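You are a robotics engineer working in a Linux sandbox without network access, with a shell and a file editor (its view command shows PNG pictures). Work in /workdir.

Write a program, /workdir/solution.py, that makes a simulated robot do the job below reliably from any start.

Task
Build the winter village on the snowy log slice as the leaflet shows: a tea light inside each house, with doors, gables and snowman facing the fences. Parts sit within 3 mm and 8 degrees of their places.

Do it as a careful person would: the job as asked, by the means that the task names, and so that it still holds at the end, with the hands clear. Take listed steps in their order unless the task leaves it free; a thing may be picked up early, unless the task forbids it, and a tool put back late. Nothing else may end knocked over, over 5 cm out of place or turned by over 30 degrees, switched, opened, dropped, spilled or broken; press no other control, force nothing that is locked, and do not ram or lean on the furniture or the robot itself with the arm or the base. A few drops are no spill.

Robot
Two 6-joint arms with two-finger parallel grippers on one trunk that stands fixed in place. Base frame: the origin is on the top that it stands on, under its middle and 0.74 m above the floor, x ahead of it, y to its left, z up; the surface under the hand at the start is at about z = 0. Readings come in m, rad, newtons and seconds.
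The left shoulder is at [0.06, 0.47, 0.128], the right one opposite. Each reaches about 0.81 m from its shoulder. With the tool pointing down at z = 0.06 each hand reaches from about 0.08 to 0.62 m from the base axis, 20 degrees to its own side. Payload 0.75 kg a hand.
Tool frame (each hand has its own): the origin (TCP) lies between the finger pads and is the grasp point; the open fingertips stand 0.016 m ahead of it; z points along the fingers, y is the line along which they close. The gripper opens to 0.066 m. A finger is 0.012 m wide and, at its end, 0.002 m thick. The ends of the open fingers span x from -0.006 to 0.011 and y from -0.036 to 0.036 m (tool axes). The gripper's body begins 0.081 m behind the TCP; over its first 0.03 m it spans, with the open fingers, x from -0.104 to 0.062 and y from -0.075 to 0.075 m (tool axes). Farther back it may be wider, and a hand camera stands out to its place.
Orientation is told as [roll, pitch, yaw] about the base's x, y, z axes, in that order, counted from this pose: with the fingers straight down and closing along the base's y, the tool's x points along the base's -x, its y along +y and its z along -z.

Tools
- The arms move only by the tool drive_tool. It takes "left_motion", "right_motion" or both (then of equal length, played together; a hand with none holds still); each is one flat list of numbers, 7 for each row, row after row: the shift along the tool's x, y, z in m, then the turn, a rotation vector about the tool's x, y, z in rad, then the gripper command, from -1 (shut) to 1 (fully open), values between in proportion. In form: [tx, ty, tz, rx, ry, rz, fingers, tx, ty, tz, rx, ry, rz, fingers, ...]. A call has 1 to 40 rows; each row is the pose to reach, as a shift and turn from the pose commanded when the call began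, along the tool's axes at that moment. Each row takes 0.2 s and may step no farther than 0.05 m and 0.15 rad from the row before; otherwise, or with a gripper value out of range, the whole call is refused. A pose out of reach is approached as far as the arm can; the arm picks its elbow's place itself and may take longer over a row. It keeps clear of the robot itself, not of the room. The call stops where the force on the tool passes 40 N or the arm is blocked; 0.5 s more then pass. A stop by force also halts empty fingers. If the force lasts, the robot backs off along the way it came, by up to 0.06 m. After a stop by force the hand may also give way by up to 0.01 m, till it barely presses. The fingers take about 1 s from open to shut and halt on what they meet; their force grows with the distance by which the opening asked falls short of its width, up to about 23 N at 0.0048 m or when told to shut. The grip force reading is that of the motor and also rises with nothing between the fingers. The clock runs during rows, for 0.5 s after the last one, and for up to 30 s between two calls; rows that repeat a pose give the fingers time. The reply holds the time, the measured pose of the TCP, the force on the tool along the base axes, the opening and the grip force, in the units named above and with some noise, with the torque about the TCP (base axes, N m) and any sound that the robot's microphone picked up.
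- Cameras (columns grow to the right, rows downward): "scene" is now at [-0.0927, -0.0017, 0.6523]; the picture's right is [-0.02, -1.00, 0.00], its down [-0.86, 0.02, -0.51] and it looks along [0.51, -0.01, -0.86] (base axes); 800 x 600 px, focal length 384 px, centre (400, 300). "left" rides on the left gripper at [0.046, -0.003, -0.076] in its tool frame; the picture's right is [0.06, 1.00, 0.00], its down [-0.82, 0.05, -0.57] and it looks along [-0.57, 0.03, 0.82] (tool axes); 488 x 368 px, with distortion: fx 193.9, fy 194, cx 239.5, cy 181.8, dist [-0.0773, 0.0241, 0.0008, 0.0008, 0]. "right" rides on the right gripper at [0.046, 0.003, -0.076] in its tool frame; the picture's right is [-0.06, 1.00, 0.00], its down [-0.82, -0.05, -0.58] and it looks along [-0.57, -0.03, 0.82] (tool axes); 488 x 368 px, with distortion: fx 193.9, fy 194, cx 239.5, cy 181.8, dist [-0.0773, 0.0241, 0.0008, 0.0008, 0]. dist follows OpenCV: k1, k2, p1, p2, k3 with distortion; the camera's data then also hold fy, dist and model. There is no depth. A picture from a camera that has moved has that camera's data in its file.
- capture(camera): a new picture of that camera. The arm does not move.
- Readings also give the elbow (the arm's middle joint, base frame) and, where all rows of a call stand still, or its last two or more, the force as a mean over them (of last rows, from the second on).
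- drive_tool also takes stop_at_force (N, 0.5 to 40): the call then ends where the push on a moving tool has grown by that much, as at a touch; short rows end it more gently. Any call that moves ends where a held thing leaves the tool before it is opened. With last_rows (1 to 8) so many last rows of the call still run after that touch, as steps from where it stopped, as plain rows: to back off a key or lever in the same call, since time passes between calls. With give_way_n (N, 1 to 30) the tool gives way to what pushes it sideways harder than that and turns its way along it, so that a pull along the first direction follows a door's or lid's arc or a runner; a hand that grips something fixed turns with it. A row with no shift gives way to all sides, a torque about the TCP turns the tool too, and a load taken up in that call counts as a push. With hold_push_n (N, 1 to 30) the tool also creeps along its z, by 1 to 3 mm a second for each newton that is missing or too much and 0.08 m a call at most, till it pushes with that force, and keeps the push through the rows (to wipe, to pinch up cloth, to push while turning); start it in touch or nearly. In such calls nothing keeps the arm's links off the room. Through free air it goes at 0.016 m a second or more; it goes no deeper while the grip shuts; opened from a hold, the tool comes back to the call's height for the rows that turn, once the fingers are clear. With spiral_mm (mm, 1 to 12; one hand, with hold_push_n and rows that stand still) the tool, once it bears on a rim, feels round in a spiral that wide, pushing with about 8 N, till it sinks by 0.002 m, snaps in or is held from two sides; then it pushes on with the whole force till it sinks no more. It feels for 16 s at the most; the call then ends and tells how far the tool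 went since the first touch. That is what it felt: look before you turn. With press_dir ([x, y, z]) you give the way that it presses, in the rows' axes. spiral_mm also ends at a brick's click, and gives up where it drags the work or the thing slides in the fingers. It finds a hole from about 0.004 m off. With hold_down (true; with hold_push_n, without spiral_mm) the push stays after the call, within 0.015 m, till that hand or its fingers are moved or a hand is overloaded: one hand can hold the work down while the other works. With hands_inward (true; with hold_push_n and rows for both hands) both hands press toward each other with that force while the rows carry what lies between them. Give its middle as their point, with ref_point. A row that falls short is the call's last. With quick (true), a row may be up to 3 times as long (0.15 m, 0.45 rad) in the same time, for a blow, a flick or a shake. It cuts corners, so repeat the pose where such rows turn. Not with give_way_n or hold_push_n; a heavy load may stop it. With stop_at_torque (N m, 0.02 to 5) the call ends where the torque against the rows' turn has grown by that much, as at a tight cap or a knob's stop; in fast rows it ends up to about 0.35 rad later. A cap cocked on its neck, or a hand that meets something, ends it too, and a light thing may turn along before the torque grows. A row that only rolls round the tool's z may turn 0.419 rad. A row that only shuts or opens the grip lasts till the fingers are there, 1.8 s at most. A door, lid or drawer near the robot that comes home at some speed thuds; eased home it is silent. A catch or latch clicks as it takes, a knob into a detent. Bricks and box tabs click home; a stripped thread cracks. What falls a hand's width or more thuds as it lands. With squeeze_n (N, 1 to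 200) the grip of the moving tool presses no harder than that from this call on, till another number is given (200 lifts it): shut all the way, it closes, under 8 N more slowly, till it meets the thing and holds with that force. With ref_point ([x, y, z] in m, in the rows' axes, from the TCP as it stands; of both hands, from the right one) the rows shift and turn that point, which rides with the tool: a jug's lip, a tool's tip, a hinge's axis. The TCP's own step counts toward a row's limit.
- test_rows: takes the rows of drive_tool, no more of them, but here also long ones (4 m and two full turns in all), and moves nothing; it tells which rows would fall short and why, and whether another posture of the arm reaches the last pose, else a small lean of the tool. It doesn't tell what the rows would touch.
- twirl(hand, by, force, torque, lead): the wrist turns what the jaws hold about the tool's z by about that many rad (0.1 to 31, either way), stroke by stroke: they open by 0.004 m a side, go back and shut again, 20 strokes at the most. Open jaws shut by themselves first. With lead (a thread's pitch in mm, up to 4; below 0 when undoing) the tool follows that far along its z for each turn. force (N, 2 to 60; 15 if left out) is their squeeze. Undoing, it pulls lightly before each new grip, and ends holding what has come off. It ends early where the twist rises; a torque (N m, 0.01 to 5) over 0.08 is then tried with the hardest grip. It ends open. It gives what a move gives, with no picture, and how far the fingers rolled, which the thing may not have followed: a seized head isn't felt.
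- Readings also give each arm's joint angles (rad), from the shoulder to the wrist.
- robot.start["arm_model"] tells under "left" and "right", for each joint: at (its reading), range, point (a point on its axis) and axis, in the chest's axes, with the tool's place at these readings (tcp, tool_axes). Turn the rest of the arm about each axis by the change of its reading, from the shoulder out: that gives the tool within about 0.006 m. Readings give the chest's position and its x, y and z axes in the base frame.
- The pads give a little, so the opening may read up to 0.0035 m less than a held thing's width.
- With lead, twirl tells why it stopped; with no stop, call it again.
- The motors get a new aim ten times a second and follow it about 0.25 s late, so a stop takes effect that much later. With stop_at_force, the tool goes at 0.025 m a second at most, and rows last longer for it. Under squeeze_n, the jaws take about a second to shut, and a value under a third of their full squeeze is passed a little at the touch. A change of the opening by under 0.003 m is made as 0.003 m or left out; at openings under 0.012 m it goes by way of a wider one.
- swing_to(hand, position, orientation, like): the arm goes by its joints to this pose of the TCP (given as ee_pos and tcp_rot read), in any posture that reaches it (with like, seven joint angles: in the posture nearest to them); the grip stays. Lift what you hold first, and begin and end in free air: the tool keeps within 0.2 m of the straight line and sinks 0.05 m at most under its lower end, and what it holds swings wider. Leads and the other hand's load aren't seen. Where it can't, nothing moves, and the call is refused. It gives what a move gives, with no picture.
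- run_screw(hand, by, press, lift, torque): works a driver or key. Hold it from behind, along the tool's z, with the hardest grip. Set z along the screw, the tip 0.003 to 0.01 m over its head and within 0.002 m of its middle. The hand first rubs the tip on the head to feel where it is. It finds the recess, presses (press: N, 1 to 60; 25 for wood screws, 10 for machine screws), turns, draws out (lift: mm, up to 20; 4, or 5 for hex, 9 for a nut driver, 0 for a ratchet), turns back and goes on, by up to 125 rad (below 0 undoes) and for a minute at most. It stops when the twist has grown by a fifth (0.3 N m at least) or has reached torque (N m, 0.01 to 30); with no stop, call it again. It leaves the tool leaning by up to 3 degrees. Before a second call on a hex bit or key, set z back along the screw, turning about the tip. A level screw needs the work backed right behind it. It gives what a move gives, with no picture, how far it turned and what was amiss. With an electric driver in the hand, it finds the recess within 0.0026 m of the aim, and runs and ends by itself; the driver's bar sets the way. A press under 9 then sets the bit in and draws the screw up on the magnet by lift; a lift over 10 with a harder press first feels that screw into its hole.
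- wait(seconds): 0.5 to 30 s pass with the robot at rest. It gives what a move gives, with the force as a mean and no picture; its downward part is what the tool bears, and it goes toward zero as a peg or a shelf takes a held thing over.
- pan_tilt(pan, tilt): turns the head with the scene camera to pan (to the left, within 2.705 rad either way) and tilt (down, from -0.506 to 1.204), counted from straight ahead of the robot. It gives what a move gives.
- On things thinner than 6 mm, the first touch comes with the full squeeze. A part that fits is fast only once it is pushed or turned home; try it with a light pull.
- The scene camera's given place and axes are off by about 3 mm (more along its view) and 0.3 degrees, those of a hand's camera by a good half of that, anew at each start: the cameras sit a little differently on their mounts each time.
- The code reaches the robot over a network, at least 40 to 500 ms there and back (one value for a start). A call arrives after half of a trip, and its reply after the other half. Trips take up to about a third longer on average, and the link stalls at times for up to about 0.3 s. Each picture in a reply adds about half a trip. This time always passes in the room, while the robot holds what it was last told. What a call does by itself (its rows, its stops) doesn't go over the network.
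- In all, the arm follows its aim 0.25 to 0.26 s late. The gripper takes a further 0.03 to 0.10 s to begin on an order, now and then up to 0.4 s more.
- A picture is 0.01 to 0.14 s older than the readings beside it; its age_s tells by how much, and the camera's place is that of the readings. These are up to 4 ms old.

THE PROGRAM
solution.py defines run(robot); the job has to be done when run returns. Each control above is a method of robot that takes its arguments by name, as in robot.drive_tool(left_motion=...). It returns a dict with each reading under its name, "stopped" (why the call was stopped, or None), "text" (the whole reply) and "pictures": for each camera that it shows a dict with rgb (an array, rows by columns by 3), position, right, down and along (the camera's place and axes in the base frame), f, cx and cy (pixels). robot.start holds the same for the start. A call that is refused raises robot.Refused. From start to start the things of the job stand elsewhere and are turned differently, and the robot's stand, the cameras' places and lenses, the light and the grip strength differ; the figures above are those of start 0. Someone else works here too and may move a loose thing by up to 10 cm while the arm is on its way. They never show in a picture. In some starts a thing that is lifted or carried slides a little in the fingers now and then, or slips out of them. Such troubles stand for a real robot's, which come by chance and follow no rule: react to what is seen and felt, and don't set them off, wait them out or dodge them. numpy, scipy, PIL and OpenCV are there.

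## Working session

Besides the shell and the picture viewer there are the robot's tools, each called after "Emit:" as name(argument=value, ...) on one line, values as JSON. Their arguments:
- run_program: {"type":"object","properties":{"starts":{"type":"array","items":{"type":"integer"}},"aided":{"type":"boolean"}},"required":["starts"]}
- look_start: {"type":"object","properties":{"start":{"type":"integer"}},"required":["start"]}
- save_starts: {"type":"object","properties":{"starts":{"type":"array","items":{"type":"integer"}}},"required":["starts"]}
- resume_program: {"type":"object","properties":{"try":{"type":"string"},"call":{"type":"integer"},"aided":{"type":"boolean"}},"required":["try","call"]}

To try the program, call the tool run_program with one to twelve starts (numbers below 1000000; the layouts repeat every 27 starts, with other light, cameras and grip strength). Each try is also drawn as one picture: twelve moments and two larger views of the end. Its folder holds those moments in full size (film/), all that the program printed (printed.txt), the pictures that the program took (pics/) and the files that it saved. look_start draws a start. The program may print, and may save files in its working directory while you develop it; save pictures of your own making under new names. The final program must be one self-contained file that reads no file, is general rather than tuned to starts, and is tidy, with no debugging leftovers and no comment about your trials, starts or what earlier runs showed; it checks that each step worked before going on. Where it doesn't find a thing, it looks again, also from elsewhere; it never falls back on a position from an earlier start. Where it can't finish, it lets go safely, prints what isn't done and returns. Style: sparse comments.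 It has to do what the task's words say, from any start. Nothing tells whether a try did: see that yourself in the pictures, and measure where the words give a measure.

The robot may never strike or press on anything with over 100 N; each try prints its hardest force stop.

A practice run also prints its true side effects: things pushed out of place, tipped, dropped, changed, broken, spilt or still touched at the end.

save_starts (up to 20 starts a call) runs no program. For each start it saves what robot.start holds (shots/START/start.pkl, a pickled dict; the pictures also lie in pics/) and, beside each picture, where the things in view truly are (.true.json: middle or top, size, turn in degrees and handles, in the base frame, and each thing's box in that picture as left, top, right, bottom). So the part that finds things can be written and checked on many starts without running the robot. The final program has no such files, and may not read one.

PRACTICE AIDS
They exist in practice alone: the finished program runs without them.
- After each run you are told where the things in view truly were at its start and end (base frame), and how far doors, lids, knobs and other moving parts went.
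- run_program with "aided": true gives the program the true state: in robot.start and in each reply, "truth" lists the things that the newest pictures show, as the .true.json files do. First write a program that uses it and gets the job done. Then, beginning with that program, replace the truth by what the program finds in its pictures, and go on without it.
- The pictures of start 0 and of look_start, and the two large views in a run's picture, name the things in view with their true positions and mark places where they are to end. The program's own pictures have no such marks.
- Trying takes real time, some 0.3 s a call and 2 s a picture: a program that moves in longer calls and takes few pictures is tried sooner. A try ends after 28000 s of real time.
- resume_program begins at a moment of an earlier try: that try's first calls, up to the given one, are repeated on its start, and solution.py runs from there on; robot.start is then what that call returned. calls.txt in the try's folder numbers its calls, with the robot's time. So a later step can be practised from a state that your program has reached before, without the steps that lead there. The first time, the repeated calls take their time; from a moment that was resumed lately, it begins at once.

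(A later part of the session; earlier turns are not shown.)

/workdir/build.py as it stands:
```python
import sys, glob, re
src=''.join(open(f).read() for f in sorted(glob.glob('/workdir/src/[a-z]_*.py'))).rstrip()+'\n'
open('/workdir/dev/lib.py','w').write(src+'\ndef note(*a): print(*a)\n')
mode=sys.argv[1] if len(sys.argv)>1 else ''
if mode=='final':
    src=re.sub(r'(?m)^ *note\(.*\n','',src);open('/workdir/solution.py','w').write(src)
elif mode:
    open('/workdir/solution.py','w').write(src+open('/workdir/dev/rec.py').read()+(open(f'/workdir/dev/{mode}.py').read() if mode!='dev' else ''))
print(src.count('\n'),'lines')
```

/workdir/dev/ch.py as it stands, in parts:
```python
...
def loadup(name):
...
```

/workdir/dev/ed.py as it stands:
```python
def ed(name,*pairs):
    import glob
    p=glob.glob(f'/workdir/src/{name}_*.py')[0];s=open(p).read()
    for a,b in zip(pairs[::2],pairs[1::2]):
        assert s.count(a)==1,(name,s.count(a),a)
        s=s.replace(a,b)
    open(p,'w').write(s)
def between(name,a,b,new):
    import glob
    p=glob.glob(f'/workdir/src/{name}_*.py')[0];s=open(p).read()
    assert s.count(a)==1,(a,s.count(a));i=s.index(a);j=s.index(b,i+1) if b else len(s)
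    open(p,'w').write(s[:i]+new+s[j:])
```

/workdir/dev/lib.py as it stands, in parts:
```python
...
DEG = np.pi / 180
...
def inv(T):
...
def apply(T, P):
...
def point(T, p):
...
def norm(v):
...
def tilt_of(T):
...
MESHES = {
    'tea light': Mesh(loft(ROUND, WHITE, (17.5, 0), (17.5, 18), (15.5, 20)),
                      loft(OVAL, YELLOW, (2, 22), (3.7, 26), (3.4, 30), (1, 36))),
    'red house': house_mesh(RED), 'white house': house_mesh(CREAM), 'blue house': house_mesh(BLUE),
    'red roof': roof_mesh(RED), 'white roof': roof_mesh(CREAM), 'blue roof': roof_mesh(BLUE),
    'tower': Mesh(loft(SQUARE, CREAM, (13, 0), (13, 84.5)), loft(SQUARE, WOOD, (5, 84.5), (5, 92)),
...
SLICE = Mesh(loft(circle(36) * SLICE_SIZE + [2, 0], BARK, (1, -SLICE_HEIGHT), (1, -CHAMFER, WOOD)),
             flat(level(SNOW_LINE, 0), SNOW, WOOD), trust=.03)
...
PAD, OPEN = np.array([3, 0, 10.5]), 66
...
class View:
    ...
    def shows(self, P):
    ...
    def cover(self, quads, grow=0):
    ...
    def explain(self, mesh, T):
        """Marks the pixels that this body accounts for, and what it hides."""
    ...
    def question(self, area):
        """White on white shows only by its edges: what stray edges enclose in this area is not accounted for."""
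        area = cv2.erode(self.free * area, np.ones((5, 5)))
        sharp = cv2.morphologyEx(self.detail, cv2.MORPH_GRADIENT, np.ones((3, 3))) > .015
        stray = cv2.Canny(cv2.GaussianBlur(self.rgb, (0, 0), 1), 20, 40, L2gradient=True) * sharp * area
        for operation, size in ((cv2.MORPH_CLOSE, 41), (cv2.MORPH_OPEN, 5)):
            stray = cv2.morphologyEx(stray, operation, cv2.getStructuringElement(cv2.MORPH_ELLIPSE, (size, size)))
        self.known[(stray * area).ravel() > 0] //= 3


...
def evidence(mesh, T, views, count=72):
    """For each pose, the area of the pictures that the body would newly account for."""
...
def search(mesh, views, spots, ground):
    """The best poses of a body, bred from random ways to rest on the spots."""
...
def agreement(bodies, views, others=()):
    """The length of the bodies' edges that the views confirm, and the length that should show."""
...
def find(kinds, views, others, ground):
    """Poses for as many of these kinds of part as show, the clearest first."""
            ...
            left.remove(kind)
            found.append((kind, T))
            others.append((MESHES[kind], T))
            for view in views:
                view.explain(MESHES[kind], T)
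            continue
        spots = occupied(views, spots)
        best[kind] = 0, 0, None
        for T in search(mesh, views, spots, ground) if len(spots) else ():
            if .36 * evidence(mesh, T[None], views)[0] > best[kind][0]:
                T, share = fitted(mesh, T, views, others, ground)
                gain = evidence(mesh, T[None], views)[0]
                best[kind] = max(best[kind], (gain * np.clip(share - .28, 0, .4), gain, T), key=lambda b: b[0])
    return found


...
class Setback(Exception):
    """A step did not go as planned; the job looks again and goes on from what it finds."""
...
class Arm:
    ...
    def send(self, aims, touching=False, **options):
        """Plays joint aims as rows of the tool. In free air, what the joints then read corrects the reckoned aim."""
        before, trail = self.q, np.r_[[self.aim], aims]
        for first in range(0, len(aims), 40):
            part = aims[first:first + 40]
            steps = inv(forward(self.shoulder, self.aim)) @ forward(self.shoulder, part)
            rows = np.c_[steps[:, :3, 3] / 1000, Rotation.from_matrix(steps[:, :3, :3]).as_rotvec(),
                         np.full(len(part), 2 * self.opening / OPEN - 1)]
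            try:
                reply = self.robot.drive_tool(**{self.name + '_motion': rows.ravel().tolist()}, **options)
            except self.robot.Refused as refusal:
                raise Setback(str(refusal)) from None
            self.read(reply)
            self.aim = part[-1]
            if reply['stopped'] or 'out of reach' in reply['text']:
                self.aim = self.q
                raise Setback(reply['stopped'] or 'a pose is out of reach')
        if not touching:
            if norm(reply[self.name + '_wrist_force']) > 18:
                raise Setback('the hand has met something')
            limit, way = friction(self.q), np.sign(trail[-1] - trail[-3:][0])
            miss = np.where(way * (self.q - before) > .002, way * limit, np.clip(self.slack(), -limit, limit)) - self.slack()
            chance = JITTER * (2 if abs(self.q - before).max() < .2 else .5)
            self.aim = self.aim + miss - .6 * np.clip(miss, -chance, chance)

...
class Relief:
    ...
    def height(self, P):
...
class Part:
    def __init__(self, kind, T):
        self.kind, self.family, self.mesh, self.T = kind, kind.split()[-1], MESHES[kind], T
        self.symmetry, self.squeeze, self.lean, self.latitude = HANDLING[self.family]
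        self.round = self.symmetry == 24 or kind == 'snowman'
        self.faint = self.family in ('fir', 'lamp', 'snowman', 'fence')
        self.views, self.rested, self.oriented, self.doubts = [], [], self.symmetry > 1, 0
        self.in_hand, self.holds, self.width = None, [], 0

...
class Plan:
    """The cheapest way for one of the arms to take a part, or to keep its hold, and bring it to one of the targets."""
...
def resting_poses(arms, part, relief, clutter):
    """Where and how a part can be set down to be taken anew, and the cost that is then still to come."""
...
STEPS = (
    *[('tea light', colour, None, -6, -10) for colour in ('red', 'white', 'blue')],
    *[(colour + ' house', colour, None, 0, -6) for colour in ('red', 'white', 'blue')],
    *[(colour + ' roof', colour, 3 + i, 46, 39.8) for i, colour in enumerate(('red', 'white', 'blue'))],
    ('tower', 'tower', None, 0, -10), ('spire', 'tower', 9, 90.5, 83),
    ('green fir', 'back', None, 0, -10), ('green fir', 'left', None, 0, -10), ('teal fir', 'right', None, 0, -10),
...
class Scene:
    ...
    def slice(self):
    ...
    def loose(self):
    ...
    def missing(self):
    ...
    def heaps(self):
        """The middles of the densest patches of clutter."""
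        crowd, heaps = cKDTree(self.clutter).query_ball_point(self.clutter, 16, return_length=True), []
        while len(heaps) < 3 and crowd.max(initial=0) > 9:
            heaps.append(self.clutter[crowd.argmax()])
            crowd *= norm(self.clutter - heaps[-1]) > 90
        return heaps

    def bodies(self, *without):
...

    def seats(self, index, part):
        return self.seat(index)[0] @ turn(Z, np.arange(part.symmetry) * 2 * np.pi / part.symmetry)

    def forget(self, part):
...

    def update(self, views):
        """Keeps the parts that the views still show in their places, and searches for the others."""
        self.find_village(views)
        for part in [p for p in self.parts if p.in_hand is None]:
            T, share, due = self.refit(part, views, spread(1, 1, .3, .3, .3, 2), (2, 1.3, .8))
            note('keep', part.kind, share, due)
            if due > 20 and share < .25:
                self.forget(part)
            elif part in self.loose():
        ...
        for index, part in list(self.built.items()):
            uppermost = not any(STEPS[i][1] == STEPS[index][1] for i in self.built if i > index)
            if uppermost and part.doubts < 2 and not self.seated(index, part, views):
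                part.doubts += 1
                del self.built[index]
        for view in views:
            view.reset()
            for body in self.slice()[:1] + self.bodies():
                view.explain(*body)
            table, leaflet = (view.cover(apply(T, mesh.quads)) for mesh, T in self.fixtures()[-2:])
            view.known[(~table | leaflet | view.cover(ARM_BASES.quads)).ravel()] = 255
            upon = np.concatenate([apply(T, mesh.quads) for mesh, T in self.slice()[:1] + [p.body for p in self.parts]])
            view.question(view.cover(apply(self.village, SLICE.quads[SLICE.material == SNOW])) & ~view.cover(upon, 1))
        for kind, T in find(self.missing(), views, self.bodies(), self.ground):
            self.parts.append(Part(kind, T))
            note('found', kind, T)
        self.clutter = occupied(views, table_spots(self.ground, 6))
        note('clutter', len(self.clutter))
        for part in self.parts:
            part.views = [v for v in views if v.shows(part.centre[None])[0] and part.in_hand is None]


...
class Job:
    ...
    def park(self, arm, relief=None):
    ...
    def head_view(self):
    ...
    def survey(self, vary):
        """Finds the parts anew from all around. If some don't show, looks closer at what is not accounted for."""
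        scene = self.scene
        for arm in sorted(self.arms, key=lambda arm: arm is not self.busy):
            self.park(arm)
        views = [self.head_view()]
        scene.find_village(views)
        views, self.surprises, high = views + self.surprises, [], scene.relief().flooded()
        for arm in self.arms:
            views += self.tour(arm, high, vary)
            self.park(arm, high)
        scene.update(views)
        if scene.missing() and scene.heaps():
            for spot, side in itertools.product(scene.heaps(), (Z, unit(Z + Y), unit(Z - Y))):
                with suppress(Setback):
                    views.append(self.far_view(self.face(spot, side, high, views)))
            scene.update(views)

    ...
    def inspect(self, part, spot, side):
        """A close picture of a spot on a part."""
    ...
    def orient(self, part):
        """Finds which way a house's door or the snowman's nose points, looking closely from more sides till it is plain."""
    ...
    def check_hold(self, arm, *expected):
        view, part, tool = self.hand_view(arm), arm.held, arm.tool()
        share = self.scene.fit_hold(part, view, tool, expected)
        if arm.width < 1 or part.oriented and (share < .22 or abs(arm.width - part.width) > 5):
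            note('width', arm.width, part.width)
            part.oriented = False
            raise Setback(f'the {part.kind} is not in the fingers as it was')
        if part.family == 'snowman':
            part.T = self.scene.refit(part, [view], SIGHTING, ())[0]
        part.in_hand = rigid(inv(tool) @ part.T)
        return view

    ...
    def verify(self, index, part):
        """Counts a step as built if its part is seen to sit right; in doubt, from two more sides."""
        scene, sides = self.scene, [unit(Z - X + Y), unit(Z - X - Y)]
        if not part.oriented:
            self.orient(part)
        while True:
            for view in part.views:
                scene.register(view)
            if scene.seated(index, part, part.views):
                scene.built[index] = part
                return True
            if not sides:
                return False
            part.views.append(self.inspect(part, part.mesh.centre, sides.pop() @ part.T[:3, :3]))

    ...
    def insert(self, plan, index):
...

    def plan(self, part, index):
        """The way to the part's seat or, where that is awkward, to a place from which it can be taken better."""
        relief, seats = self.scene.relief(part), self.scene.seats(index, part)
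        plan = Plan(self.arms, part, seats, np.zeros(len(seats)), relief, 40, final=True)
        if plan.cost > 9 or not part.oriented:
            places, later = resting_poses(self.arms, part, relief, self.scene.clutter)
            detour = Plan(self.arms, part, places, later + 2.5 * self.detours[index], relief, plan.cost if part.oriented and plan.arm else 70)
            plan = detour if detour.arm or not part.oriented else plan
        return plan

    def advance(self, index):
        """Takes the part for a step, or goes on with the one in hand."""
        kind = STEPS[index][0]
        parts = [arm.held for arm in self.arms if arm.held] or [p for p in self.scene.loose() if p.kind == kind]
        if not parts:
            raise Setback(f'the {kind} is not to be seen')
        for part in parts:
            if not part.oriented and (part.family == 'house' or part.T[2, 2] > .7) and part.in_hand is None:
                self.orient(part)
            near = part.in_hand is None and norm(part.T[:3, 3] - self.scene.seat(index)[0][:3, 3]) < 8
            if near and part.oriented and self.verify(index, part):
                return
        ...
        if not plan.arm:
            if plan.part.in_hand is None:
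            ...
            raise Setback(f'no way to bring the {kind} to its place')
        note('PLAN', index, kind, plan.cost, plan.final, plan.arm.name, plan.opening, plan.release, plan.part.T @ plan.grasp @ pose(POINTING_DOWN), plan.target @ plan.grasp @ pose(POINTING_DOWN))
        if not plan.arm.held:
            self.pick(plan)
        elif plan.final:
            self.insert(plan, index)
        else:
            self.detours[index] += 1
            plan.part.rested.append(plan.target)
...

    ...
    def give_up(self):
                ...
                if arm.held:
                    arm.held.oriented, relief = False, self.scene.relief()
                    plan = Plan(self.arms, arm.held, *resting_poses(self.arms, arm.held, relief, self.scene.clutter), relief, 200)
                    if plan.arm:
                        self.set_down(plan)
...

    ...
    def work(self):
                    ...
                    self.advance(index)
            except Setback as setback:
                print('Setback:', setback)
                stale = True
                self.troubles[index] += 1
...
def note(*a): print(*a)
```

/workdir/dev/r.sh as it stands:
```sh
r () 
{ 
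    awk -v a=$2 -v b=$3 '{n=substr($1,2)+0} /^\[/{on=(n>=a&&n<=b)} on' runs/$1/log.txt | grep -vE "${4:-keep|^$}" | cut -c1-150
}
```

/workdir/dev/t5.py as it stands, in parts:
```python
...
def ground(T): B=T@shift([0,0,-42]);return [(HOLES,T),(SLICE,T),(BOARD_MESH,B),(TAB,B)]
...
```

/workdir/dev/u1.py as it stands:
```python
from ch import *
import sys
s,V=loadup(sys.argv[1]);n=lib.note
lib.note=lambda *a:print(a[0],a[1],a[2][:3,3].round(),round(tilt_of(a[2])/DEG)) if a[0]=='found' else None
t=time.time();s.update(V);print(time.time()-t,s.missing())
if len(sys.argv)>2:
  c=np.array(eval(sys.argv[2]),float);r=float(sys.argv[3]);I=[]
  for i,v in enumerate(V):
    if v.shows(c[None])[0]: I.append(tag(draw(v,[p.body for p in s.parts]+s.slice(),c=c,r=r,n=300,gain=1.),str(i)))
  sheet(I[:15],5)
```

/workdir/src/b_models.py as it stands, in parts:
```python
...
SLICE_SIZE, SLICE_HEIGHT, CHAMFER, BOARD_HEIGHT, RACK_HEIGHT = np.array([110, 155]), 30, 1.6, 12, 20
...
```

```bash
cd /workdir && source dev/r.sh; r 023_start105 596 612; python build.py >/dev/null; dev/py u1.py 023.105.605; cat dev/ch.py | head -60
```

```text
[605] find village 0.59 <329.2 0.1 42.2 yaw -0.1 tilt 0.0>
[605] SEATED red roof [0.4 0.0 0.5 0.8 -0.3 1.3] 0.59 [0.3 -0.0 0.4 0.5 -0.2 1.2] 0.58
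[605] SEATED white roof [1.5 -0.7 1.1 0.6 0.4 0.2] 0.59 [1.5 -0.6 0.7 0.3 0.2 0.1] 0.58
[605] SEATED blue roof [0.3 0.4 1.4 -0.7 -1.5 0.0] 0.63 [0.2 0.1 0.8 0.3 -0.5 -0.2] 0.61
[605] SEATED spire [0.6 1.1 0.4 0.2 0.4 -1.1] 0.63 [0.6 1.1 0.3 0.1 0.1 -1.0] 0.63
[605] SEATED green fir [0.1 0.3 0.1 -1.2 -0.0 0.2] 0.55 [0.2 0.3 0.0 -0.2 0.0 -0.0] 0.53
[605] SEATED green fir [-0.3 0.5 1.5 0.8 -0.5 4.0] 0.58 [-0.2 0.0 0.2 0.1 0.1 -0.3] 0.57
[605] SEATED teal fir [-0.4 -0.5 -0.9 -0.4 -0.1 -0.6] 0.64 [-0.3 -0.4 -0.2 0.0 -0.0 -0.1] 0.62
[605] SEATED lamp [0.2 -0.0 -0.9 0.2 -0.2 0.1] 0.55 [0.2 -0.0 -0.4 0.0 -0.1 0.0] 0.55
[605] found snowman <164.0 -197.0 25.0 yaw -46.5 tilt 109.3>
[605] clutter 306
[605] PLAN 15 snowman 17.80 False right 47.40 39.40 <133.3 -210.4 28.2 yaw 25.7 tilt 56.9> <395.3 -383.4 42.6 yaw -65.0 tilt 52.5>
[607] look snowman [-2.1 -1.7 -0.2 -0.7 1.2 -0.2] 0.49 0.49 149.68
[608] settle [-0.4 0.0 -0.3 0.2 -0.1 0.1] [0.0 0.0 0.0 0.0 0.0 0.0] [4.0 13.0 6.7 -5.6 -3.9 6.0]
[609] look snowman [0.9 0.3 -0.2 -0.6 -0.8 -0.5] 0.53 0.53 203.26
[610] settle [-0.2 0.2 -1.3 -0.1 -0.1 0.4] [1.9 7.5 0.0 -4.7 0.0 0.0] [2.8 10.7 6.6 -5.6 -5.6 0.8]
[611] settle [0.2 0.8 1.1 0.3 0.2 0.1] [0.0 -5.5 0.0 0.0 0.0 0.0] [0.9 9.5 3.9 -3.0 -4.5 -4.0]
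[612] grip snowman [-0.8 0.5 0.0 -0.2 0.1 0.5] 24.80 25.40
5.1830220222473145 ['snowman']
from dv import *
def events(run): return pickle.load(open(f'/workdir/cache/{run}.pkl','rb'))
def allev(pat='*'):
    out=[]
    for f in sorted(glob.glob(f'/workdir/cache/{pat}.pkl')):
        for e in pickle.load(open(f,'rb')):
            e['run']=f.split('/')[-1][:-4];e['id']=e['run'].replace('_start','.')+':'+str(e['n']);e['kind']=e['parts'][e['me']][0] if e['me'] is not None else '';out.append(e)
    return out
def mkview(e):
    v=View(e['pic'],e['cam'],[apply(e['tool'],both(FINGER.quads,e['width']))]);v.classify(e['tint']);return v
_S=Scene()
def mkscene(e):
    import copy
    s=copy.copy(_S);s.village=e['village'];s.parts=[Part(k,T) for k,T in e['parts']];s.built={i:s.parts[j] for i,j in e['built'].items()}
    return s,(s.parts[e['me']] if e['me'] is not None else None)
def sheet(I,n=6,name='ov'):
    I=list(I);n=min(n,len(I));I+=[I[0]*0]*(-len(I)%n)
    cv2.imwrite(f'/workdir/pics/{name}.jpg',np.vstack([np.hstack(I[i:i+n]) for i in range(0,len(I),n)])[...,::-1])
def tag(im,t): cv2.putText(im,t,(3,14),0,.45,(255,255,0),1);return im
def loadsv(run):
    d=pickle.load(open(f'/workdir/cache/sv/{run}.pkl','rb'));V=[]
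    for p in d['views']:
        v=View(p,p['T']);v.free=p['free'];v.classify(p['tint']);V.append(v)
    s=Scene();s.village,s.leaflet=d['village'],d['leaflet'];s.ground=Relief.of_room(s.board,s.village,s.leaflet)
    return s,V,d
def loadup(name):
    d=pickle.load(open(f'/workdir/cache/up/{name}.pkl','rb'));V=[]
    for p in d['views']:
        v=View(p,p['T']);v.free=p['free'];v.classify(p['tint']);V.append(v)
    s=Scene();s.village,s.leaflet=d['village'],d['leaflet'];s.ground=Relief.of_room(s.board,s.village,s.leaflet)
    for k,T,h in d['parts']: s.parts.append(Part(k,T));s.parts[-1].in_hand=h;s.parts[-1].oriented=True
    s.built={i:s.parts[j] for i,j in d['built'].items()}
    return s,V
```

```bash
cd /workdir && cat > dev/u3.py <<'E'
from ch import *
import sys
s,V=loadup(sys.argv[1]);lib.note=lambda *a:None
f0=lib.fitted
def f(mesh,T,views,others,ground):
    T2,share=f0(mesh,T,views,others,ground)
    vs=[v for v in views if v.shows(point(T2,mesh.centre)[None])[0]]
    print(point(T,mesh.centre).round(),round(tilt_of(T)/DEG),evidence(mesh,T[None],views).round(),'->',point(T2,mesh.centre).round(),round(tilt_of(T2)/DEG),round(share,2),round(np.divide(*agreement([(mesh,T2)],vs,others)),2),evidence(mesh,T2[None],views).round())
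    return T2,share
lib.fitted=f
s.update(V);print(s.missing(),s.heaps())
E
dev/py u3.py 023.105.605; dev/py u1.py 023.105.605 [145,-205,20] 60
```

```text
[362. -23.  43.] 101 [4216.] -> [366. -24.  39.] 93 -0.11 0.14 [3847.]
[353.  -8.  46.] 86 [3989.] -> [356.  -5.  38.] 87 -0.12 0.09 [3624.]
[353. -13.  52.] 125 [3800.] -> [354. -13.  52.] 129 0.1 0.14 [3463.]
[349.  -3.  46.] 107 [3524.] -> [352.  -6.  45.] 104 0.1 0.12 [3570.]
[353. -35.  48.] 83 [3408.] -> [357. -40.  50.] 82 0.04 0.13 [3027.]
[347.  33.  43.] 93 [3428.] -> [348.  35.  43.] 104 0.09 0.15 [3247.]
[ 306. -133.   45.] 83 [3132.] -> [ 307. -132.   43.] 92 0.11 0.16 [3102.]
[341.  45.  44.] 107 [3152.] -> [341.  50.  43.] 98 -0.02 0.12 [2754.]
['snowman'] [array([355., -25.,  48.]), array([ 320., -135.,   48.]), array([ 140., -215.,    6.])]
4.839457988739014 ['snowman']
```

View /workdir/pics/ov.jpg

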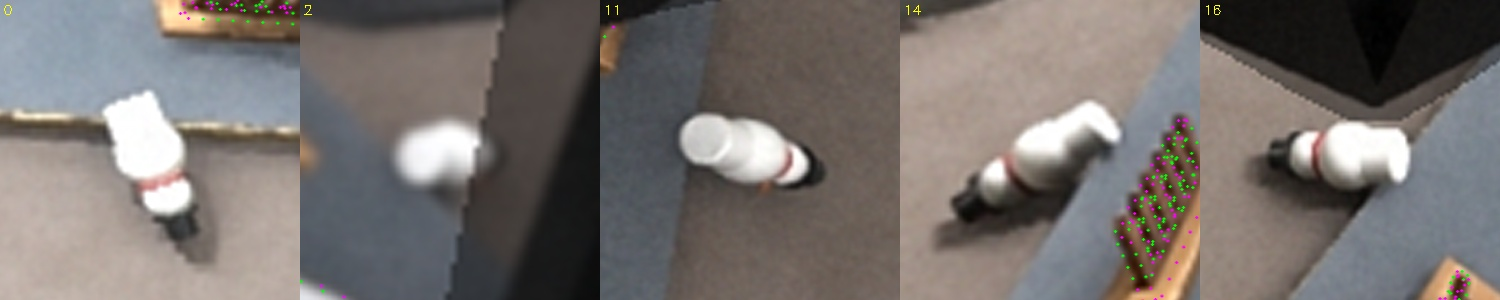

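```bash
cd /workdir && cp -r src src_023 && source dev/r.sh; r 023_start105 690 760 'keep|SEATED|settle|lower' | head -70; grep -h "left the\|leaves" runs/02[23]*/printed.txt | sort | uniq -c
```

```text
[718] find village 0.58 <329.0 0.3 42.2 yaw -0.2 tilt 0.0>
[718] clutter 370
[718] PLAN 16 fence 1.80 True right 1.00 15.00 <299.8 -428.6 219.6 yaw 0.1 tilt 0.4> <257.4 48.5 64.1 yaw 0.0 tilt 15.2>
[720] hold fence [-0.1 0.0 -0.0 0.0 -0.0 -0.2] 0.01 [1.1 0.0 2.8 0.1 -0.3 -0.3] 0.00 new
[720] width 0.00 55.30
Setback: the fence is not in the fingers as it was
[724] find village 0.62 <328.7 0.1 42.0 yaw -0.1 tilt 0.0>
[754] find village 0.59 <329.1 0.2 42.2 yaw -0.1 tilt 0.0>
[754] found fence <252.8 -273.0 17.4 yaw 177.7 tilt 87.2>
[754] clutter 303
[754] PLAN 16 fence 5.46 True right 66.00 66.00 <213.1 -256.0 43.7 yaw -0.4 tilt 0.3> <254.1 48.3 63.6 yaw 179.9 tilt 0.0>
[756] look fence [0.7 0.8 0.3 0.0 0.0 -1.1] 0.48 0.48 217.36
[758] look fence [-0.2 -0.4 0.1 0.0 0.0 -0.4] 0.42 0.42 252.35
```

```bash
cd /workdir && source dev/r.sh; r 023_start105 670 692 'keep|SEATED|settle|lower' | head -40; sed -n 683,692p runs/023_start105/calls.txt | cut -c1-220; cat runs/02[23]*/printed.txt | grep Setback | sed 's/the [a-z ]* is\b/the X is/' | sort | uniq -c; cat dev/rec.py
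```

```text
[670] look snowman [-0.4 0.3 -0.0 0.0 0.0 0.5] 0.52 0.52 109.63
[670] orient snowman -27.69 <310.1 21.2 32.8 yaw 3.6 tilt 1.4> 2
[670] PLAN 16 fence 4.53 True right 66.00 66.00 <210.1 -345.1 44.3 yaw -0.1 tilt 15.1> <257.1 47.8 64.5 yaw 0.1 tilt 15.0>
[672] look fence [0.5 -0.5 0.8 -0.0 0.0 -0.2] 0.56 0.56 247.71
[674] look fence [-0.4 -0.1 0.8 -0.0 0.0 0.2] 0.57 0.57 310.26
[677] grip fence [0.4 0.7 0.1 -0.4 -0.2 0.3] 55.30 56
[679] hold fence [-0.3 0.0 -0.2 -0.1 0.4 0.2] 0.60 [-0.3 0.0 -0.2 -0.1 0.6 0.2] 0.59 new
[679] PLAN 16 fence 2.15 True right 56.30 66.00 <209.9 -346.5 69.8 yaw 0.5 tilt 14.6> <257.2 47.8 64.4 yaw 0.3 tilt 15.3>
Setback: stopped in row 10 (right hand): the held thing left the tool; the commanded pose is now the measured one
[684] find village 0.61 <328.8 0.0 42.0 yaw -0.1 tilt 0.0>
683 1005.0 s capture
684 1009.4 s drive_tool
685 1009.4 s capture
686 1013.2 s drive_tool
687 1013.2 s capture
688 1019.1 s drive_tool
689 1019.1 s capture
690 1022.0 s drive_tool
691 1022.0 s capture
692 1025.6 s drive_tool

import sys as _sys, pickle as _pickle, time as _time, traceback as _tb, shutil as _sh
_LOG=[]
def _draw(v,bodies,others=(),c=None,r=None,n=240,gain=1.25,dots=True):
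    """zoomed overlay about body 0"""
    m,T=bodies[0];P=apply(inv(v.T),point(T,m.centre)[None] if c is None else np.array([c],float))[0]
    uv=v.pixels(P);r=(r or m.radius*1.15)*v.f/max(P[2],20);k=n/2/r
    s=-1 if v.f<300 else 1
    A=np.array([[s*k,0,n/2-s*k*uv[0]],[0,s*k,n/2-s*k*uv[1]]])
    im=np.clip(cv2.warpAffine(v.rgb*(.6+.4*v.free[...,None]),A,(n,n),flags=cv2.INTER_CUBIC)*gain,0,255).astype(np.uint8)
    if dots:
        C=Contour(v,list(bodies),list(others),2)
        if len(C.P):
            w=C.errors(np.eye(4),.8)[3]
            for u,a in zip(C.uv@A[:,:2].T+A[:,2],w): cv2.circle(im,tuple((u*8).astype(int)),7,(0,255,0) if a>.5 else (255,0,255),-1,cv2.LINE_AA,3)
    return im
def note(*a):
    a=list(a)
    for i,x in enumerate(a):
        if isinstance(x,View):
            import os;os.makedirs('ov',exist_ok=True);im=_draw(x,a[i+1],a[i+2],n=260,r=a[i+1][0][0].radius*1.35);cv2.putText(im,f'{len(_LOG)} {a[0]}',(3,14),0,.5,(255,255,0),1)
            cv2.imwrite(f'ov/{len(_LOG):04d}_{a[0]}.jpg',im[...,::-1]);a=a[:i];break
    def f(x):
        if isinstance(x,np.ndarray) and x.shape==(4,4): return f"<{x[0,3]:.1f} {x[1,3]:.1f} {x[2,3]:.1f} yaw {yaw_of(x)/DEG:.1f} tilt {tilt_of(x)/DEG:.1f}>"
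        if isinstance(x,np.ndarray): return '['+' '.join(f'{v:.1f}' for v in x.ravel())+']'
        return f'{x:.2f}' if isinstance(x,(float,np.floating)) else x
    print(f'[{len(_LOG)}]',*map(f,a))
class _Rec:
    def __init__(s,r):
        s._r=r;s.Refused=r.Refused;s.start=r.start;s.f=open('rec.pkl','wb');s.put('start',{},r.start,0)
    def put(s,n,k,r,dt):
        _pickle.dump((n,k,r,dt),s.f);s.f.flush();_LOG.append(dt)
    def __getattr__(s,n):
        def call(**k):
            t=_time.time()
            try: r=getattr(s._r,n)(**k)
            except s._r.Refused as e: s.put(n,k,str(e),0);raise
            s.put(n,k,r,_time.time()-t);return r
        return call
_main=globals().get('run');_LIMIT=4800
def _watch(t0):
    import os,faulthandler
    n,cpu=-1,0
    while True:
        __import__('threading').Event().wait(5)
        if len(_LOG)!=n: n,cpu=len(_LOG),_time.process_time()
        if _time.process_time()-cpu>240 or _time.time()-t0>_LIMIT:
            print('Error WATCHDOG');faulthandler.dump_traceback(_sys.stdout);os._exit(1)
def run(robot):
    out=_sys.stdout;_sys.stdout=open('log.txt','w',buffering=1);np.set_printoptions(precision=2,suppress=True,linewidth=200);t=_time.time()
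    import threading;threading.Thread(target=_watch,args=(t,),daemon=True).start()
    try: _sh.copy('/workdir/solution.py','prog.py')
    except Exception: pass
    try: _main(_Rec(robot))
    except Exception: _tb.print_exc(file=_sys.stdout)
    print('END calls',len(_LOG),'wall',round(_time.time()-t),'in calls',round(sum(_LOG)));_sys.stdout=out
    print(''.join(open('log.txt').readlines()[-2:]))
```

```bash
cd /workdir && cat > /tmp/e.py <<'E'
from ed import *
ed('g','''            upon = np.concatenate([apply(T, mesh.quads) for mesh, T in self.slice()[:1] + [p.body for p in self.parts]])
            view.question(view.cover(apply(self.village, SLICE.quads[SLICE.material == SNOW])) & ~view.cover(upon, 1))
        for kind, T in find(self.missing(), views, self.bodies(), self.ground):
            self.parts.append(Part(kind, T))
            note('found', kind, T)
''','''        self.find_missing(views)
        if self.missing():
            upon = np.concatenate([apply(T, mesh.quads) for mesh, T in self.slice()[:1] + [p.body for p in self.parts]])
            for view in views:
                view.question(view.cover(apply(self.village, SLICE.quads[SLICE.material == SNOW])) & ~view.cover(upon, 1))
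            self.find_missing(views)
''',
'''    def update(self, views):''','''    def find_missing(self, views):
        for kind, T in find(self.missing(), views, self.bodies(), self.ground):
            self.parts.append(Part(kind, T))
            note('found', kind, T)

    def update(self, views):''',
'len(heaps) < 3','len(heaps) < 4',
'''    def seats(self, index, part):''','''    def ready(self, index):
        """Whether all that belongs under or inside a step's part is in place."""
        return all(i in self.built for i in range(index) if STEPS[i][1] == STEPS[index][1])

    def in_the_way(self, index):
        """Loose parts of other kinds that lie where a step's part is to go."""
        kind, seat = STEPS[index][0], inv(self.seat(index)[0])
        low, high = MESHES[kind].corners.min(0), MESHES[kind].corners.max(0)
        inside = [((P > low) & (P < high)).all(1).any() for P in (apply(seat @ p.T, p.mesh.skin) for p in self.loose())]
        return [p for p in itertools.compress(self.loose(), inside) if p.kind != kind]

    def seats(self, index, part):''')
ed('f',"self.in_hand, self.holds, self.width = None, [], 0","self.in_hand, self.holds, self.width, self.step = None, [], 0, None")
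ed('d','''        if not touching:
            if norm(''','''        if self.held and self.width < 1:
            raise Setback(f'the {self.held.kind} has slipped out')
        if not touching:
            if norm(''')
ed('h','''            self.park(arm)
        views = [self.head_view()]''','''            self.park(arm)
            arm.opening = 0 if arm.held else OPEN
        views = [self.head_view()]''',
'''            view.explain(*body)
        return view
''','''            view.explain(*body)
        part.views.append(view)
        return view
''',
'''            part.views.append(self.inspect(part, part.mesh.centre, sides.pop() @ part.T[:3, :3]))''',
'''            self.inspect(part, part.mesh.centre, sides.pop() @ part.T[:3, :3])''',
'''        if arm.width < 1 or part.oriented and (share''','''        if part.oriented and (share''',
'''            except Setback as setback:
                print('Setback:', setback)
''','''            except (Setback, ValueError, LookupError, cv2.error) as setback:
                print('Setback:', setback)
                note('' if isinstance(setback, Setback) else 'Error ' + __import__('traceback').format_exc())
''')
between('h','    def plan(self, part, index):','        note(\'PLAN\'','''    def plan(self, part):
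        """The way to the part's seat or, where that is awkward, to a place from which it can be taken better."""
        scene, relief, direct = self.scene, self.scene.relief(part), None
        if part.oriented and part.step is not None and scene.ready(part.step):
            direct = Plan(self.arms, part, scene.seats(part.step, part), np.zeros(part.symmetry), relief, 40, final=True)
            if direct.cost <= 9:
                return direct
        places, later = resting_poses(self.arms, part, relief, scene.clutter)
        detour = Plan(self.arms, part, places, later + 2.5 * self.detours[part.step], relief, direct.cost if direct and direct.arm else 70)
        return direct if direct and not detour.arm else detour

    def advance(self, index):
        """Takes the part for a step or what lies in its way, or goes on with the one in hand."""
        scene, kind = self.scene, STEPS[index][0]
        parts = [arm.held for arm in self.arms if arm.held]
        if not parts:
            parts = [p for p in scene.loose() if p.kind == kind]
            if not parts:
                raise Setback(f'the {kind} is not to be seen')
            for part in parts:
                if not part.oriented and (part.family == 'house' or part.T[2, 2] > .7):
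                    self.orient(part)
                if part.oriented and norm(part.T[:3, 3] - scene.seat(index)[0][:3, 3]) < 8 and self.verify(index, part):
                    return
            parts = scene.in_the_way(index) or parts
            for part in parts:
                part.step = index if part.kind == kind else None
        plan = min(map(self.plan, parts), key=lambda plan: plan.cost if plan.arm else np.inf)
        if not plan.arm:
            if plan.part.in_hand is None:
                scene.forget(plan.part)
            raise Setback(f'no way to move the {plan.part.kind}')
''')
ed('h','''            self.insert(plan, index)
        else:
            self.detours[index] += 1''','''            self.insert(plan, plan.part.step)
        else:
            self.detours[plan.part.step] += 1''',
'''                    arm.held.oriented, relief = False, self.scene.relief()
                    plan = Plan(self.arms, arm.held, *resting_poses(self.arms, arm.held, relief, self.scene.clutter), relief, 200)
''','''                    arm.held.oriented, arm.held.step = False, None
                    plan = self.plan(arm.held)
''')
E
dev/py /tmp/e.py && python build.py >/dev/null; dev/py u1.py 023.105.605; dev/py u1.py 023.103.565; dev/two b2.py 2>&1 | tail -30
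```

```text
6.360868453979492 ['snowman']
found green fir [346.  78.  65.] 103
found red roof [272.  -7.  42.] 0
5.980574607849121 []
019_start10 15 18 10 s clutter 489 EXTRA fence [ 210. -346.   29.]; EXTRA lamp [ 320. -206.   49.]; EXTRA snowman [ 161. -129.   40.]
019_start17 15 18 9 s clutter 297 EXTRA fence [ 210. -346.   29.]; EXTRA lamp [ 320. -205.   49.]; EXTRA snowman [ 175. -145.   40.]
019_start4 15 18 9 s clutter 171 EXTRA fence [ 210. -346.   29.]; EXTRA lamp [ 320. -206.   49.]; EXTRA snowman [ 147. -164.   28.]
019_start6 15 18 9 s clutter 420 EXTRA fence [ 210. -346.   29.]; EXTRA lamp [ 320. -205.   49.]; EXTRA snowman [  96. -137.   14.]
020_start54 15 18 10 s clutter 258 EXTRA fence [ 210. -346.   29.]; EXTRA snowman [ 135. -161.   28.]; EXTRA lamp [ 320. -206.   49.]
020_start56 15 18 9 s clutter 209 EXTRA fence [ 210. -346.   29.]; EXTRA lamp [ 320. -205.   49.]; EXTRA snowman [ 167. -178.   40.]
020_start58 15 18 9 s clutter 224 EXTRA fence [ 210. -346.   29.]; EXTRA lamp [ 320. -206.   49.]; EXTRA snowman [ 147. -164.   28.]
020_start60 15 18 8 s clutter 425 EXTRA fence [ 210. -346.   29.]; EXTRA lamp [ 320. -205.   49.]; EXTRA snowman [  96. -138.   13.]
020_start62 15 18 7 s clutter 338 EXTRA fence [ 210. -346.   29.]; EXTRA lamp [ 320. -205.   49.]; EXTRA snowman [ 120. -120.   12.]
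021_start67 15 18 10 s clutter 336 EXTRA fence [ 210. -346.   29.]; EXTRA lamp [ 320. -206.   49.]; EXTRA snowman [ 120. -149.   28.]
021_start69 15 18 9 s clutter 235 EXTRA fence [ 210. -346.   29.]; EXTRA lamp [ 320. -206.   49.]; EXTRA snowman [ 128. -110.   28.]
021_start72 15 18 10 s clutter 205 EXTRA fence [ 210. -346.   29.]; EXTRA lamp [ 320. -206.   49.]; EXTRA snowman [ 172. -267.   40.]
021_start74 15 18 9 s clutter 375 EXTRA fence [ 210. -346.   29.]; EXTRA lamp [ 320. -206.   49.]; EXTRA snowman [ 167. -252.   40.]
019_start11 15 18 10 s clutter 248 EXTRA red roof [ 502. -405.   27.]; EXTRA lamp [ 320. -206.   49.]; EXTRA snowman [  97. -191.   12.]
019_start23 15 18 8 s clutter 248 EXTRA fence [ 210. -346.   29.]; EXTRA lamp [ 320. -205.   49.]; EXTRA snowman [ 83. -52.  14.]
019_start5 15 18 9 s clutter 199 EXTRA fence [ 210. -346.   29.]; EXTRA lamp [ 320. -206.   49.]; EXTRA snowman [ 139. -289.   28.]
019_start9 15 18 8 s clutter 372 EXTRA fence [ 210. -346.   29.]; EXTRA lamp [ 320. -205.   49.]; EXTRA snowman [ 140. -143.   28.]
020_start55 15 18 9 s clutter 270 EXTRA fence [ 210. -346.   29.]; EXTRA lamp [ 320. -206.   49.]; EXTRA snowman [ 175. -116.   40.]
020_start57 15 18 10 s clutter 193 EXTRA fence [ 210. -346.   29.]; EXTRA lamp [ 320. -206.   49.]; EXTRA snowman [ 142. -243.   28.]
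020_start59 15 18 10 s clutter 223 EXTRA fence [ 210. -346.   29.]; EXTRA lamp [ 320. -206.   49.]; EXTRA snowman [ 139. -289.   28.]
020_start61 15 18 9 s clutter 499 EXTRA fence [ 210. -346.   29.]; EXTRA snowman [ 105. -130.   13.]; EXTRA lamp [ 320. -206.   49.]
021_start66 15 18 8 s clutter 629 EXTRA fence [ 209. -346.   29.]; EXTRA lamp [ 320. -205.   49.]; EXTRA snowman [ 143. -269.   28.]
021_start68 15 18 8 s clutter 307 EXTRA fence [ 210. -345.   29.]; EXTRA lamp [ 320. -206.   49.]; EXTRA snowman [ 100. -277.   12.]
021_start70 15 18 10 s clutter 290 EXTRA fence [ 210. -346.   29.]; EXTRA lamp [ 320. -206.   49.]; EXTRA snowman [ 123. -134.   28.]
021_start73 15 18 9 s clutter 536 EXTRA fence [ 210. -345.   29.]; EXTRA lamp [ 320. -206.   49.]; EXTRA snowman [ 171. -239.   40.]
```

```bash
cd /workdir && dev/py u3.py 023.105.605; cat dev/u2.py; dev/py u2.py 023.105.605
```

```text
[362. -29.  47.] 90 [3423.] -> [365. -28.  46.] 77 0.03 0.12 [2967.]
[354. -10.  44.] 98 [3266.] -> [357. -10.  40.] 110 -0.12 0.11 [3152.]
[363. -24.  46.] 81 [2880.] -> [365. -23.  43.] 91 -0.05 0.13 [2720.]
[354.  -6.  45.] 99 [2724.] -> [356.  -6.  46.] 96 0.05 0.13 [2526.]
[ 329. -135.   43.] 97 [2656.] -> [ 333. -135.   43.] 83 0.12 0.16 [2397.]
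[ 311. -131.   43.] 93 [2627.] -> [ 308. -132.   43.] 94 0.1 0.15 [2486.]
[350.  -6.  57.] 138 [2636.] -> [350.  -5.  58.] 128 0.13 0.13 [2474.]
[358. -30.  58.] 55 [2497.] -> [360. -31.  58.] 53 0.07 0.11 [2268.]
[360. -26.  44.] 94 [4345.] -> [363. -27.  47.] 84 0.08 0.13 [3977.]
[350.   5.  48.] 99 [3826.] -> [351.   7.  49.] 93 0.12 0.12 [3635.]
[358. -22.  52.] 130 [3737.] -> [360. -24.  53.] 118 0.11 0.13 [3696.]
[353.  -2.  43.] 92 [3585.] -> [355.  -5.  45.] 93 0.08 0.13 [3460.]
[369. -23.  46.] 78 [3502.] -> [373. -24.  43.] 87 -0.18 0.15 [3379.]
[353.  34.  44.] 91 [3327.] -> [355.  37.  43.] 106 -0.0 0.13 [3111.]
[334.  42.  44.] 88 [3197.] -> [338.  43.  44.] 98 -0.01 0.08 [2842.]
[350. -38.  45.] 104 [3206.] -> [353. -37.  47.] 94 0.03 0.1 [3157.]
['snowman'] [array([355., -25.,  48.]), array([ 320., -135.,   48.]), array([ 140., -215.,    6.]), array([305.,  80.,  48.])]
from ch import *
import sys
lib.note=lambda *a:None;lib.find=lambda *a:[]
s,V=loadup(sys.argv[1]);s.update(V);I=[]
for i in (1,2,3,9,10,11):
    v=V[i];im=v.rgb.copy();k=v.known.reshape(im.shape[:2])<128;im[k&(v.free>0)]=im[k&(v.free>0)]//2+[0,120,0];I.append(im[::-1,::-1])
sheet(I,3)
```

View /workdir/pics/ov.jpg

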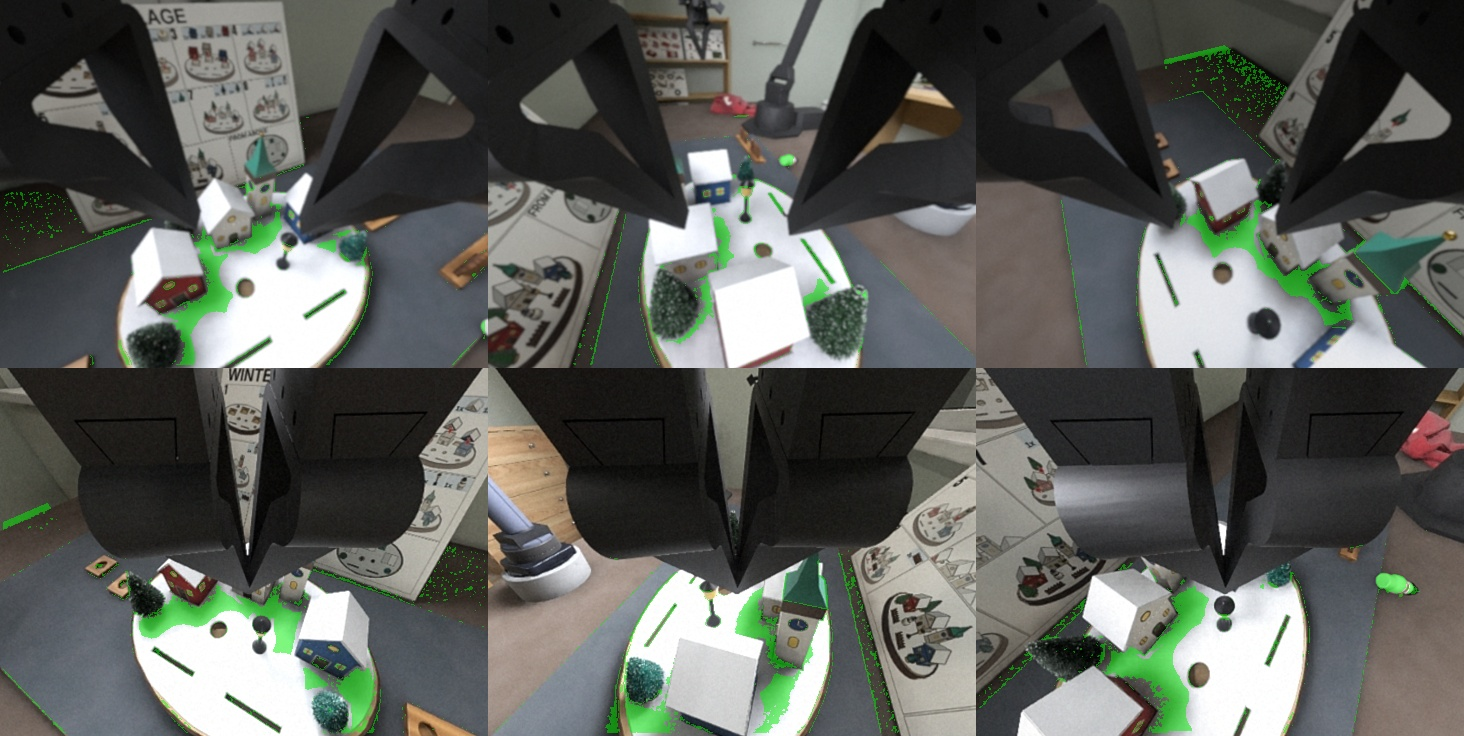

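```bash
cd /workdir && cat > /tmp/e.py <<'E'
from ed import *
ed('c','''        for T in search(mesh, views, spots, ground) if len(spots) else ():
''','''        on_slice = ground.height(spots) > RACK_HEIGHT
        for T in (T for region in (~on_slice, on_slice) if region.any() for T in search(mesh, views, spots[region], ground)):
''',
'''        """White on white shows only by its edges: what stray edges enclose in this area is not accounted for."""
''','''        """White on white shows only by its edges: in this area, only what stray edges enclose is not accounted for."""
        self.known = np.maximum(self.known, self.colours[WHITE] * area.ravel())
''')
E
dev/py /tmp/e.py && python build.py >/dev/null; grep -n "RACK_HEIGHT" src/b_models.py; for n in $(ls cache/up | sed 's/.pkl//'); do echo == $n; dev/py u1.py $n; done 2>&1
```

```text
217:SLICE_SIZE, SLICE_HEIGHT, CHAMFER, BOARD_HEIGHT, RACK_HEIGHT = np.array([110, 155]), 30, 1.6, 12, 20
234:BOARD_MESH = Mesh(block(WOOD, BOARD_X, BOARD_Y, (0, BOARD_HEIGHT), BOARD), *[block(WOOD, *r, (BOARD_HEIGHT, RACK_HEIGHT)) for r in RACKS], trust=.5)
== 023.103.230
found blue house [344. 303.  44.] 96
3.531700372695923 []
== 023.103.505
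found red house [320.  71.  66.] 90
found red roof [273.  -7.  42.] 0
15.058037042617798 []
== 023.103.524
found red roof [272.  -8.  42.] 0
8.033249616622925 []
== 023.103.565
found green fir [346.  78.  66.] 103
found red roof [272.  -7.  42.] 0
7.475625991821289 []
== 023.103.584
found red roof [272.  -7.  42.] 0
8.850059986114502 []
== 023.103.635
found red roof [272.  -7.  42.] 0
4.874257564544678 []
== 023.103.734
found green fir [338.  58.  65.] 103
found red roof [ 513. -186.   15.] 47
7.566980361938477 []
== 023.103.753
found red roof [272.  -7.  42.] 0
8.98802375793457 []
== 023.103.785
found red roof [272.  -7.  42.] 0
4.373611211776733 []
== 023.103.818
found red roof [272.  -7.  42.] 0
5.458527565002441 []
== 023.105.605
found snowman [ 164. -197.   25.] 109
6.018690586090088 []
== 023.105.718
4.402129888534546 []
== 023.105.754
found fence [ 252. -273.   15.] 74
4.428205490112305 []
== 023.105.851
5.086761951446533 []
```

```bash
cd /workdir && dev/py u3.py 023.103.734 | awk '$NF!="" ' | tail -22; echo; dev/py u3.py 023.105.754; dev/py u1.py 023.103.734 [513,-186,15] 70
```

```text
[348. -14.  53.] 5 [2316.] -> [349. -13.  62.] 0 0.13 0.16 [975.]
[383. -53.  53.] 3 [2230.] -> [378. -53.  62.] 0 -0.11 0.18 [1032.]
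[ 318. -120.   52.] 15 [2067.] -> [ 318. -120.   52.] 11 -0.11 0.18 [1427.]
[388. -52.  52.] 0 [1820.] -> [388. -51.  62.] 0 -0.09 0.18 [601.]
[390. -28.  52.] 1 [1848.] -> [388. -23.  62.] 0 -0.3 0.22 [611.]
[464. 587.  19.] 76 [18.] -> [465. 587.  21.] 76 0.05 0.05 [-41.]
[602. 588.  20.] 75 [7.] -> [603. 588.  19.] 74 0.04 0.04 [1.]
[348.  17.  53.] 108 [7880.] -> [347.  19.  56.] 103 0.57 0.57 [7675.]
[347.  17.  57.] 64 [7155.] -> [347.  19.  56.] 97 0.54 0.54 [7504.]
[349.  20.  55.] 68 [6238.] -> [345.  22.  57.] 73 0.07 0.31 [5452.]
[ 495. -165.   37.] 45 [422.] -> [ 503. -176.   29.] 47 0.4 0.48 [317.]
[494. -71.  45.] 38 [136.] -> [494. -72.  47.] 44 0.26 0.26 [-62.]
[ 503. -186.   27.] 91 [124.] -> [ 515. -186.   15.] 72 0.35 0.55 [195.]
[372. -40.  52.] 17 [3077.] -> [374. -40.  49.] 14 -0.19 0.24 [2935.]
[357. -37.  52.] 0 [2195.] -> [359. -39.  50.] 9 0.02 0.19 [2198.]
[382. -37.  53.] 0 [2185.] -> [382. -38.  49.] 4 -0.17 0.31 [2468.]
[349. -28.  52.] 6 [2197.] -> [349. -33.  52.] 3 0.15 0.21 [2108.]
[ 316. -121.   49.] 18 [1807.] -> [ 320. -124.   50.] 21 -0.17 0.17 [1405.]
[380. -16.  53.] 18 [1727.] -> [388. -19.  46.] 22 -0.4 0.35 [1967.]
[ 317. -122.   52.] 0 [1454.] -> [ 321. -123.   62.] 0 -0.01 0.19 [107.]
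[396. -37.  52.] 4 [1215.] -> [400. -33.  50.] 16 -0.25 0.27 [1045.]
[] [array([ 325., -135.,   48.]), array([360., -20.,  48.]), array([485., 140.,   6.])]

[ 232. -274.   17.] 88 [3394.] -> [ 236. -273.   20.] 74 0.51 0.51 [3161.]
[ 236. -277.   14.] 91 [3334.] -> [ 241. -273.   18.] 108 0.3 0.3 [2612.]
[ 229. -277.   21.] 48 [2765.] -> [ 230. -274.   23.] 56 0.32 0.32 [2624.]
[] [array([360., -20.,  48.]), array([ 320., -135.,   48.]), array([315.,  60.,  48.])]
found green fir [338.  58.  65.] 103
found red roof [ 513. -186.   15.] 47
7.13010311126709 []
```

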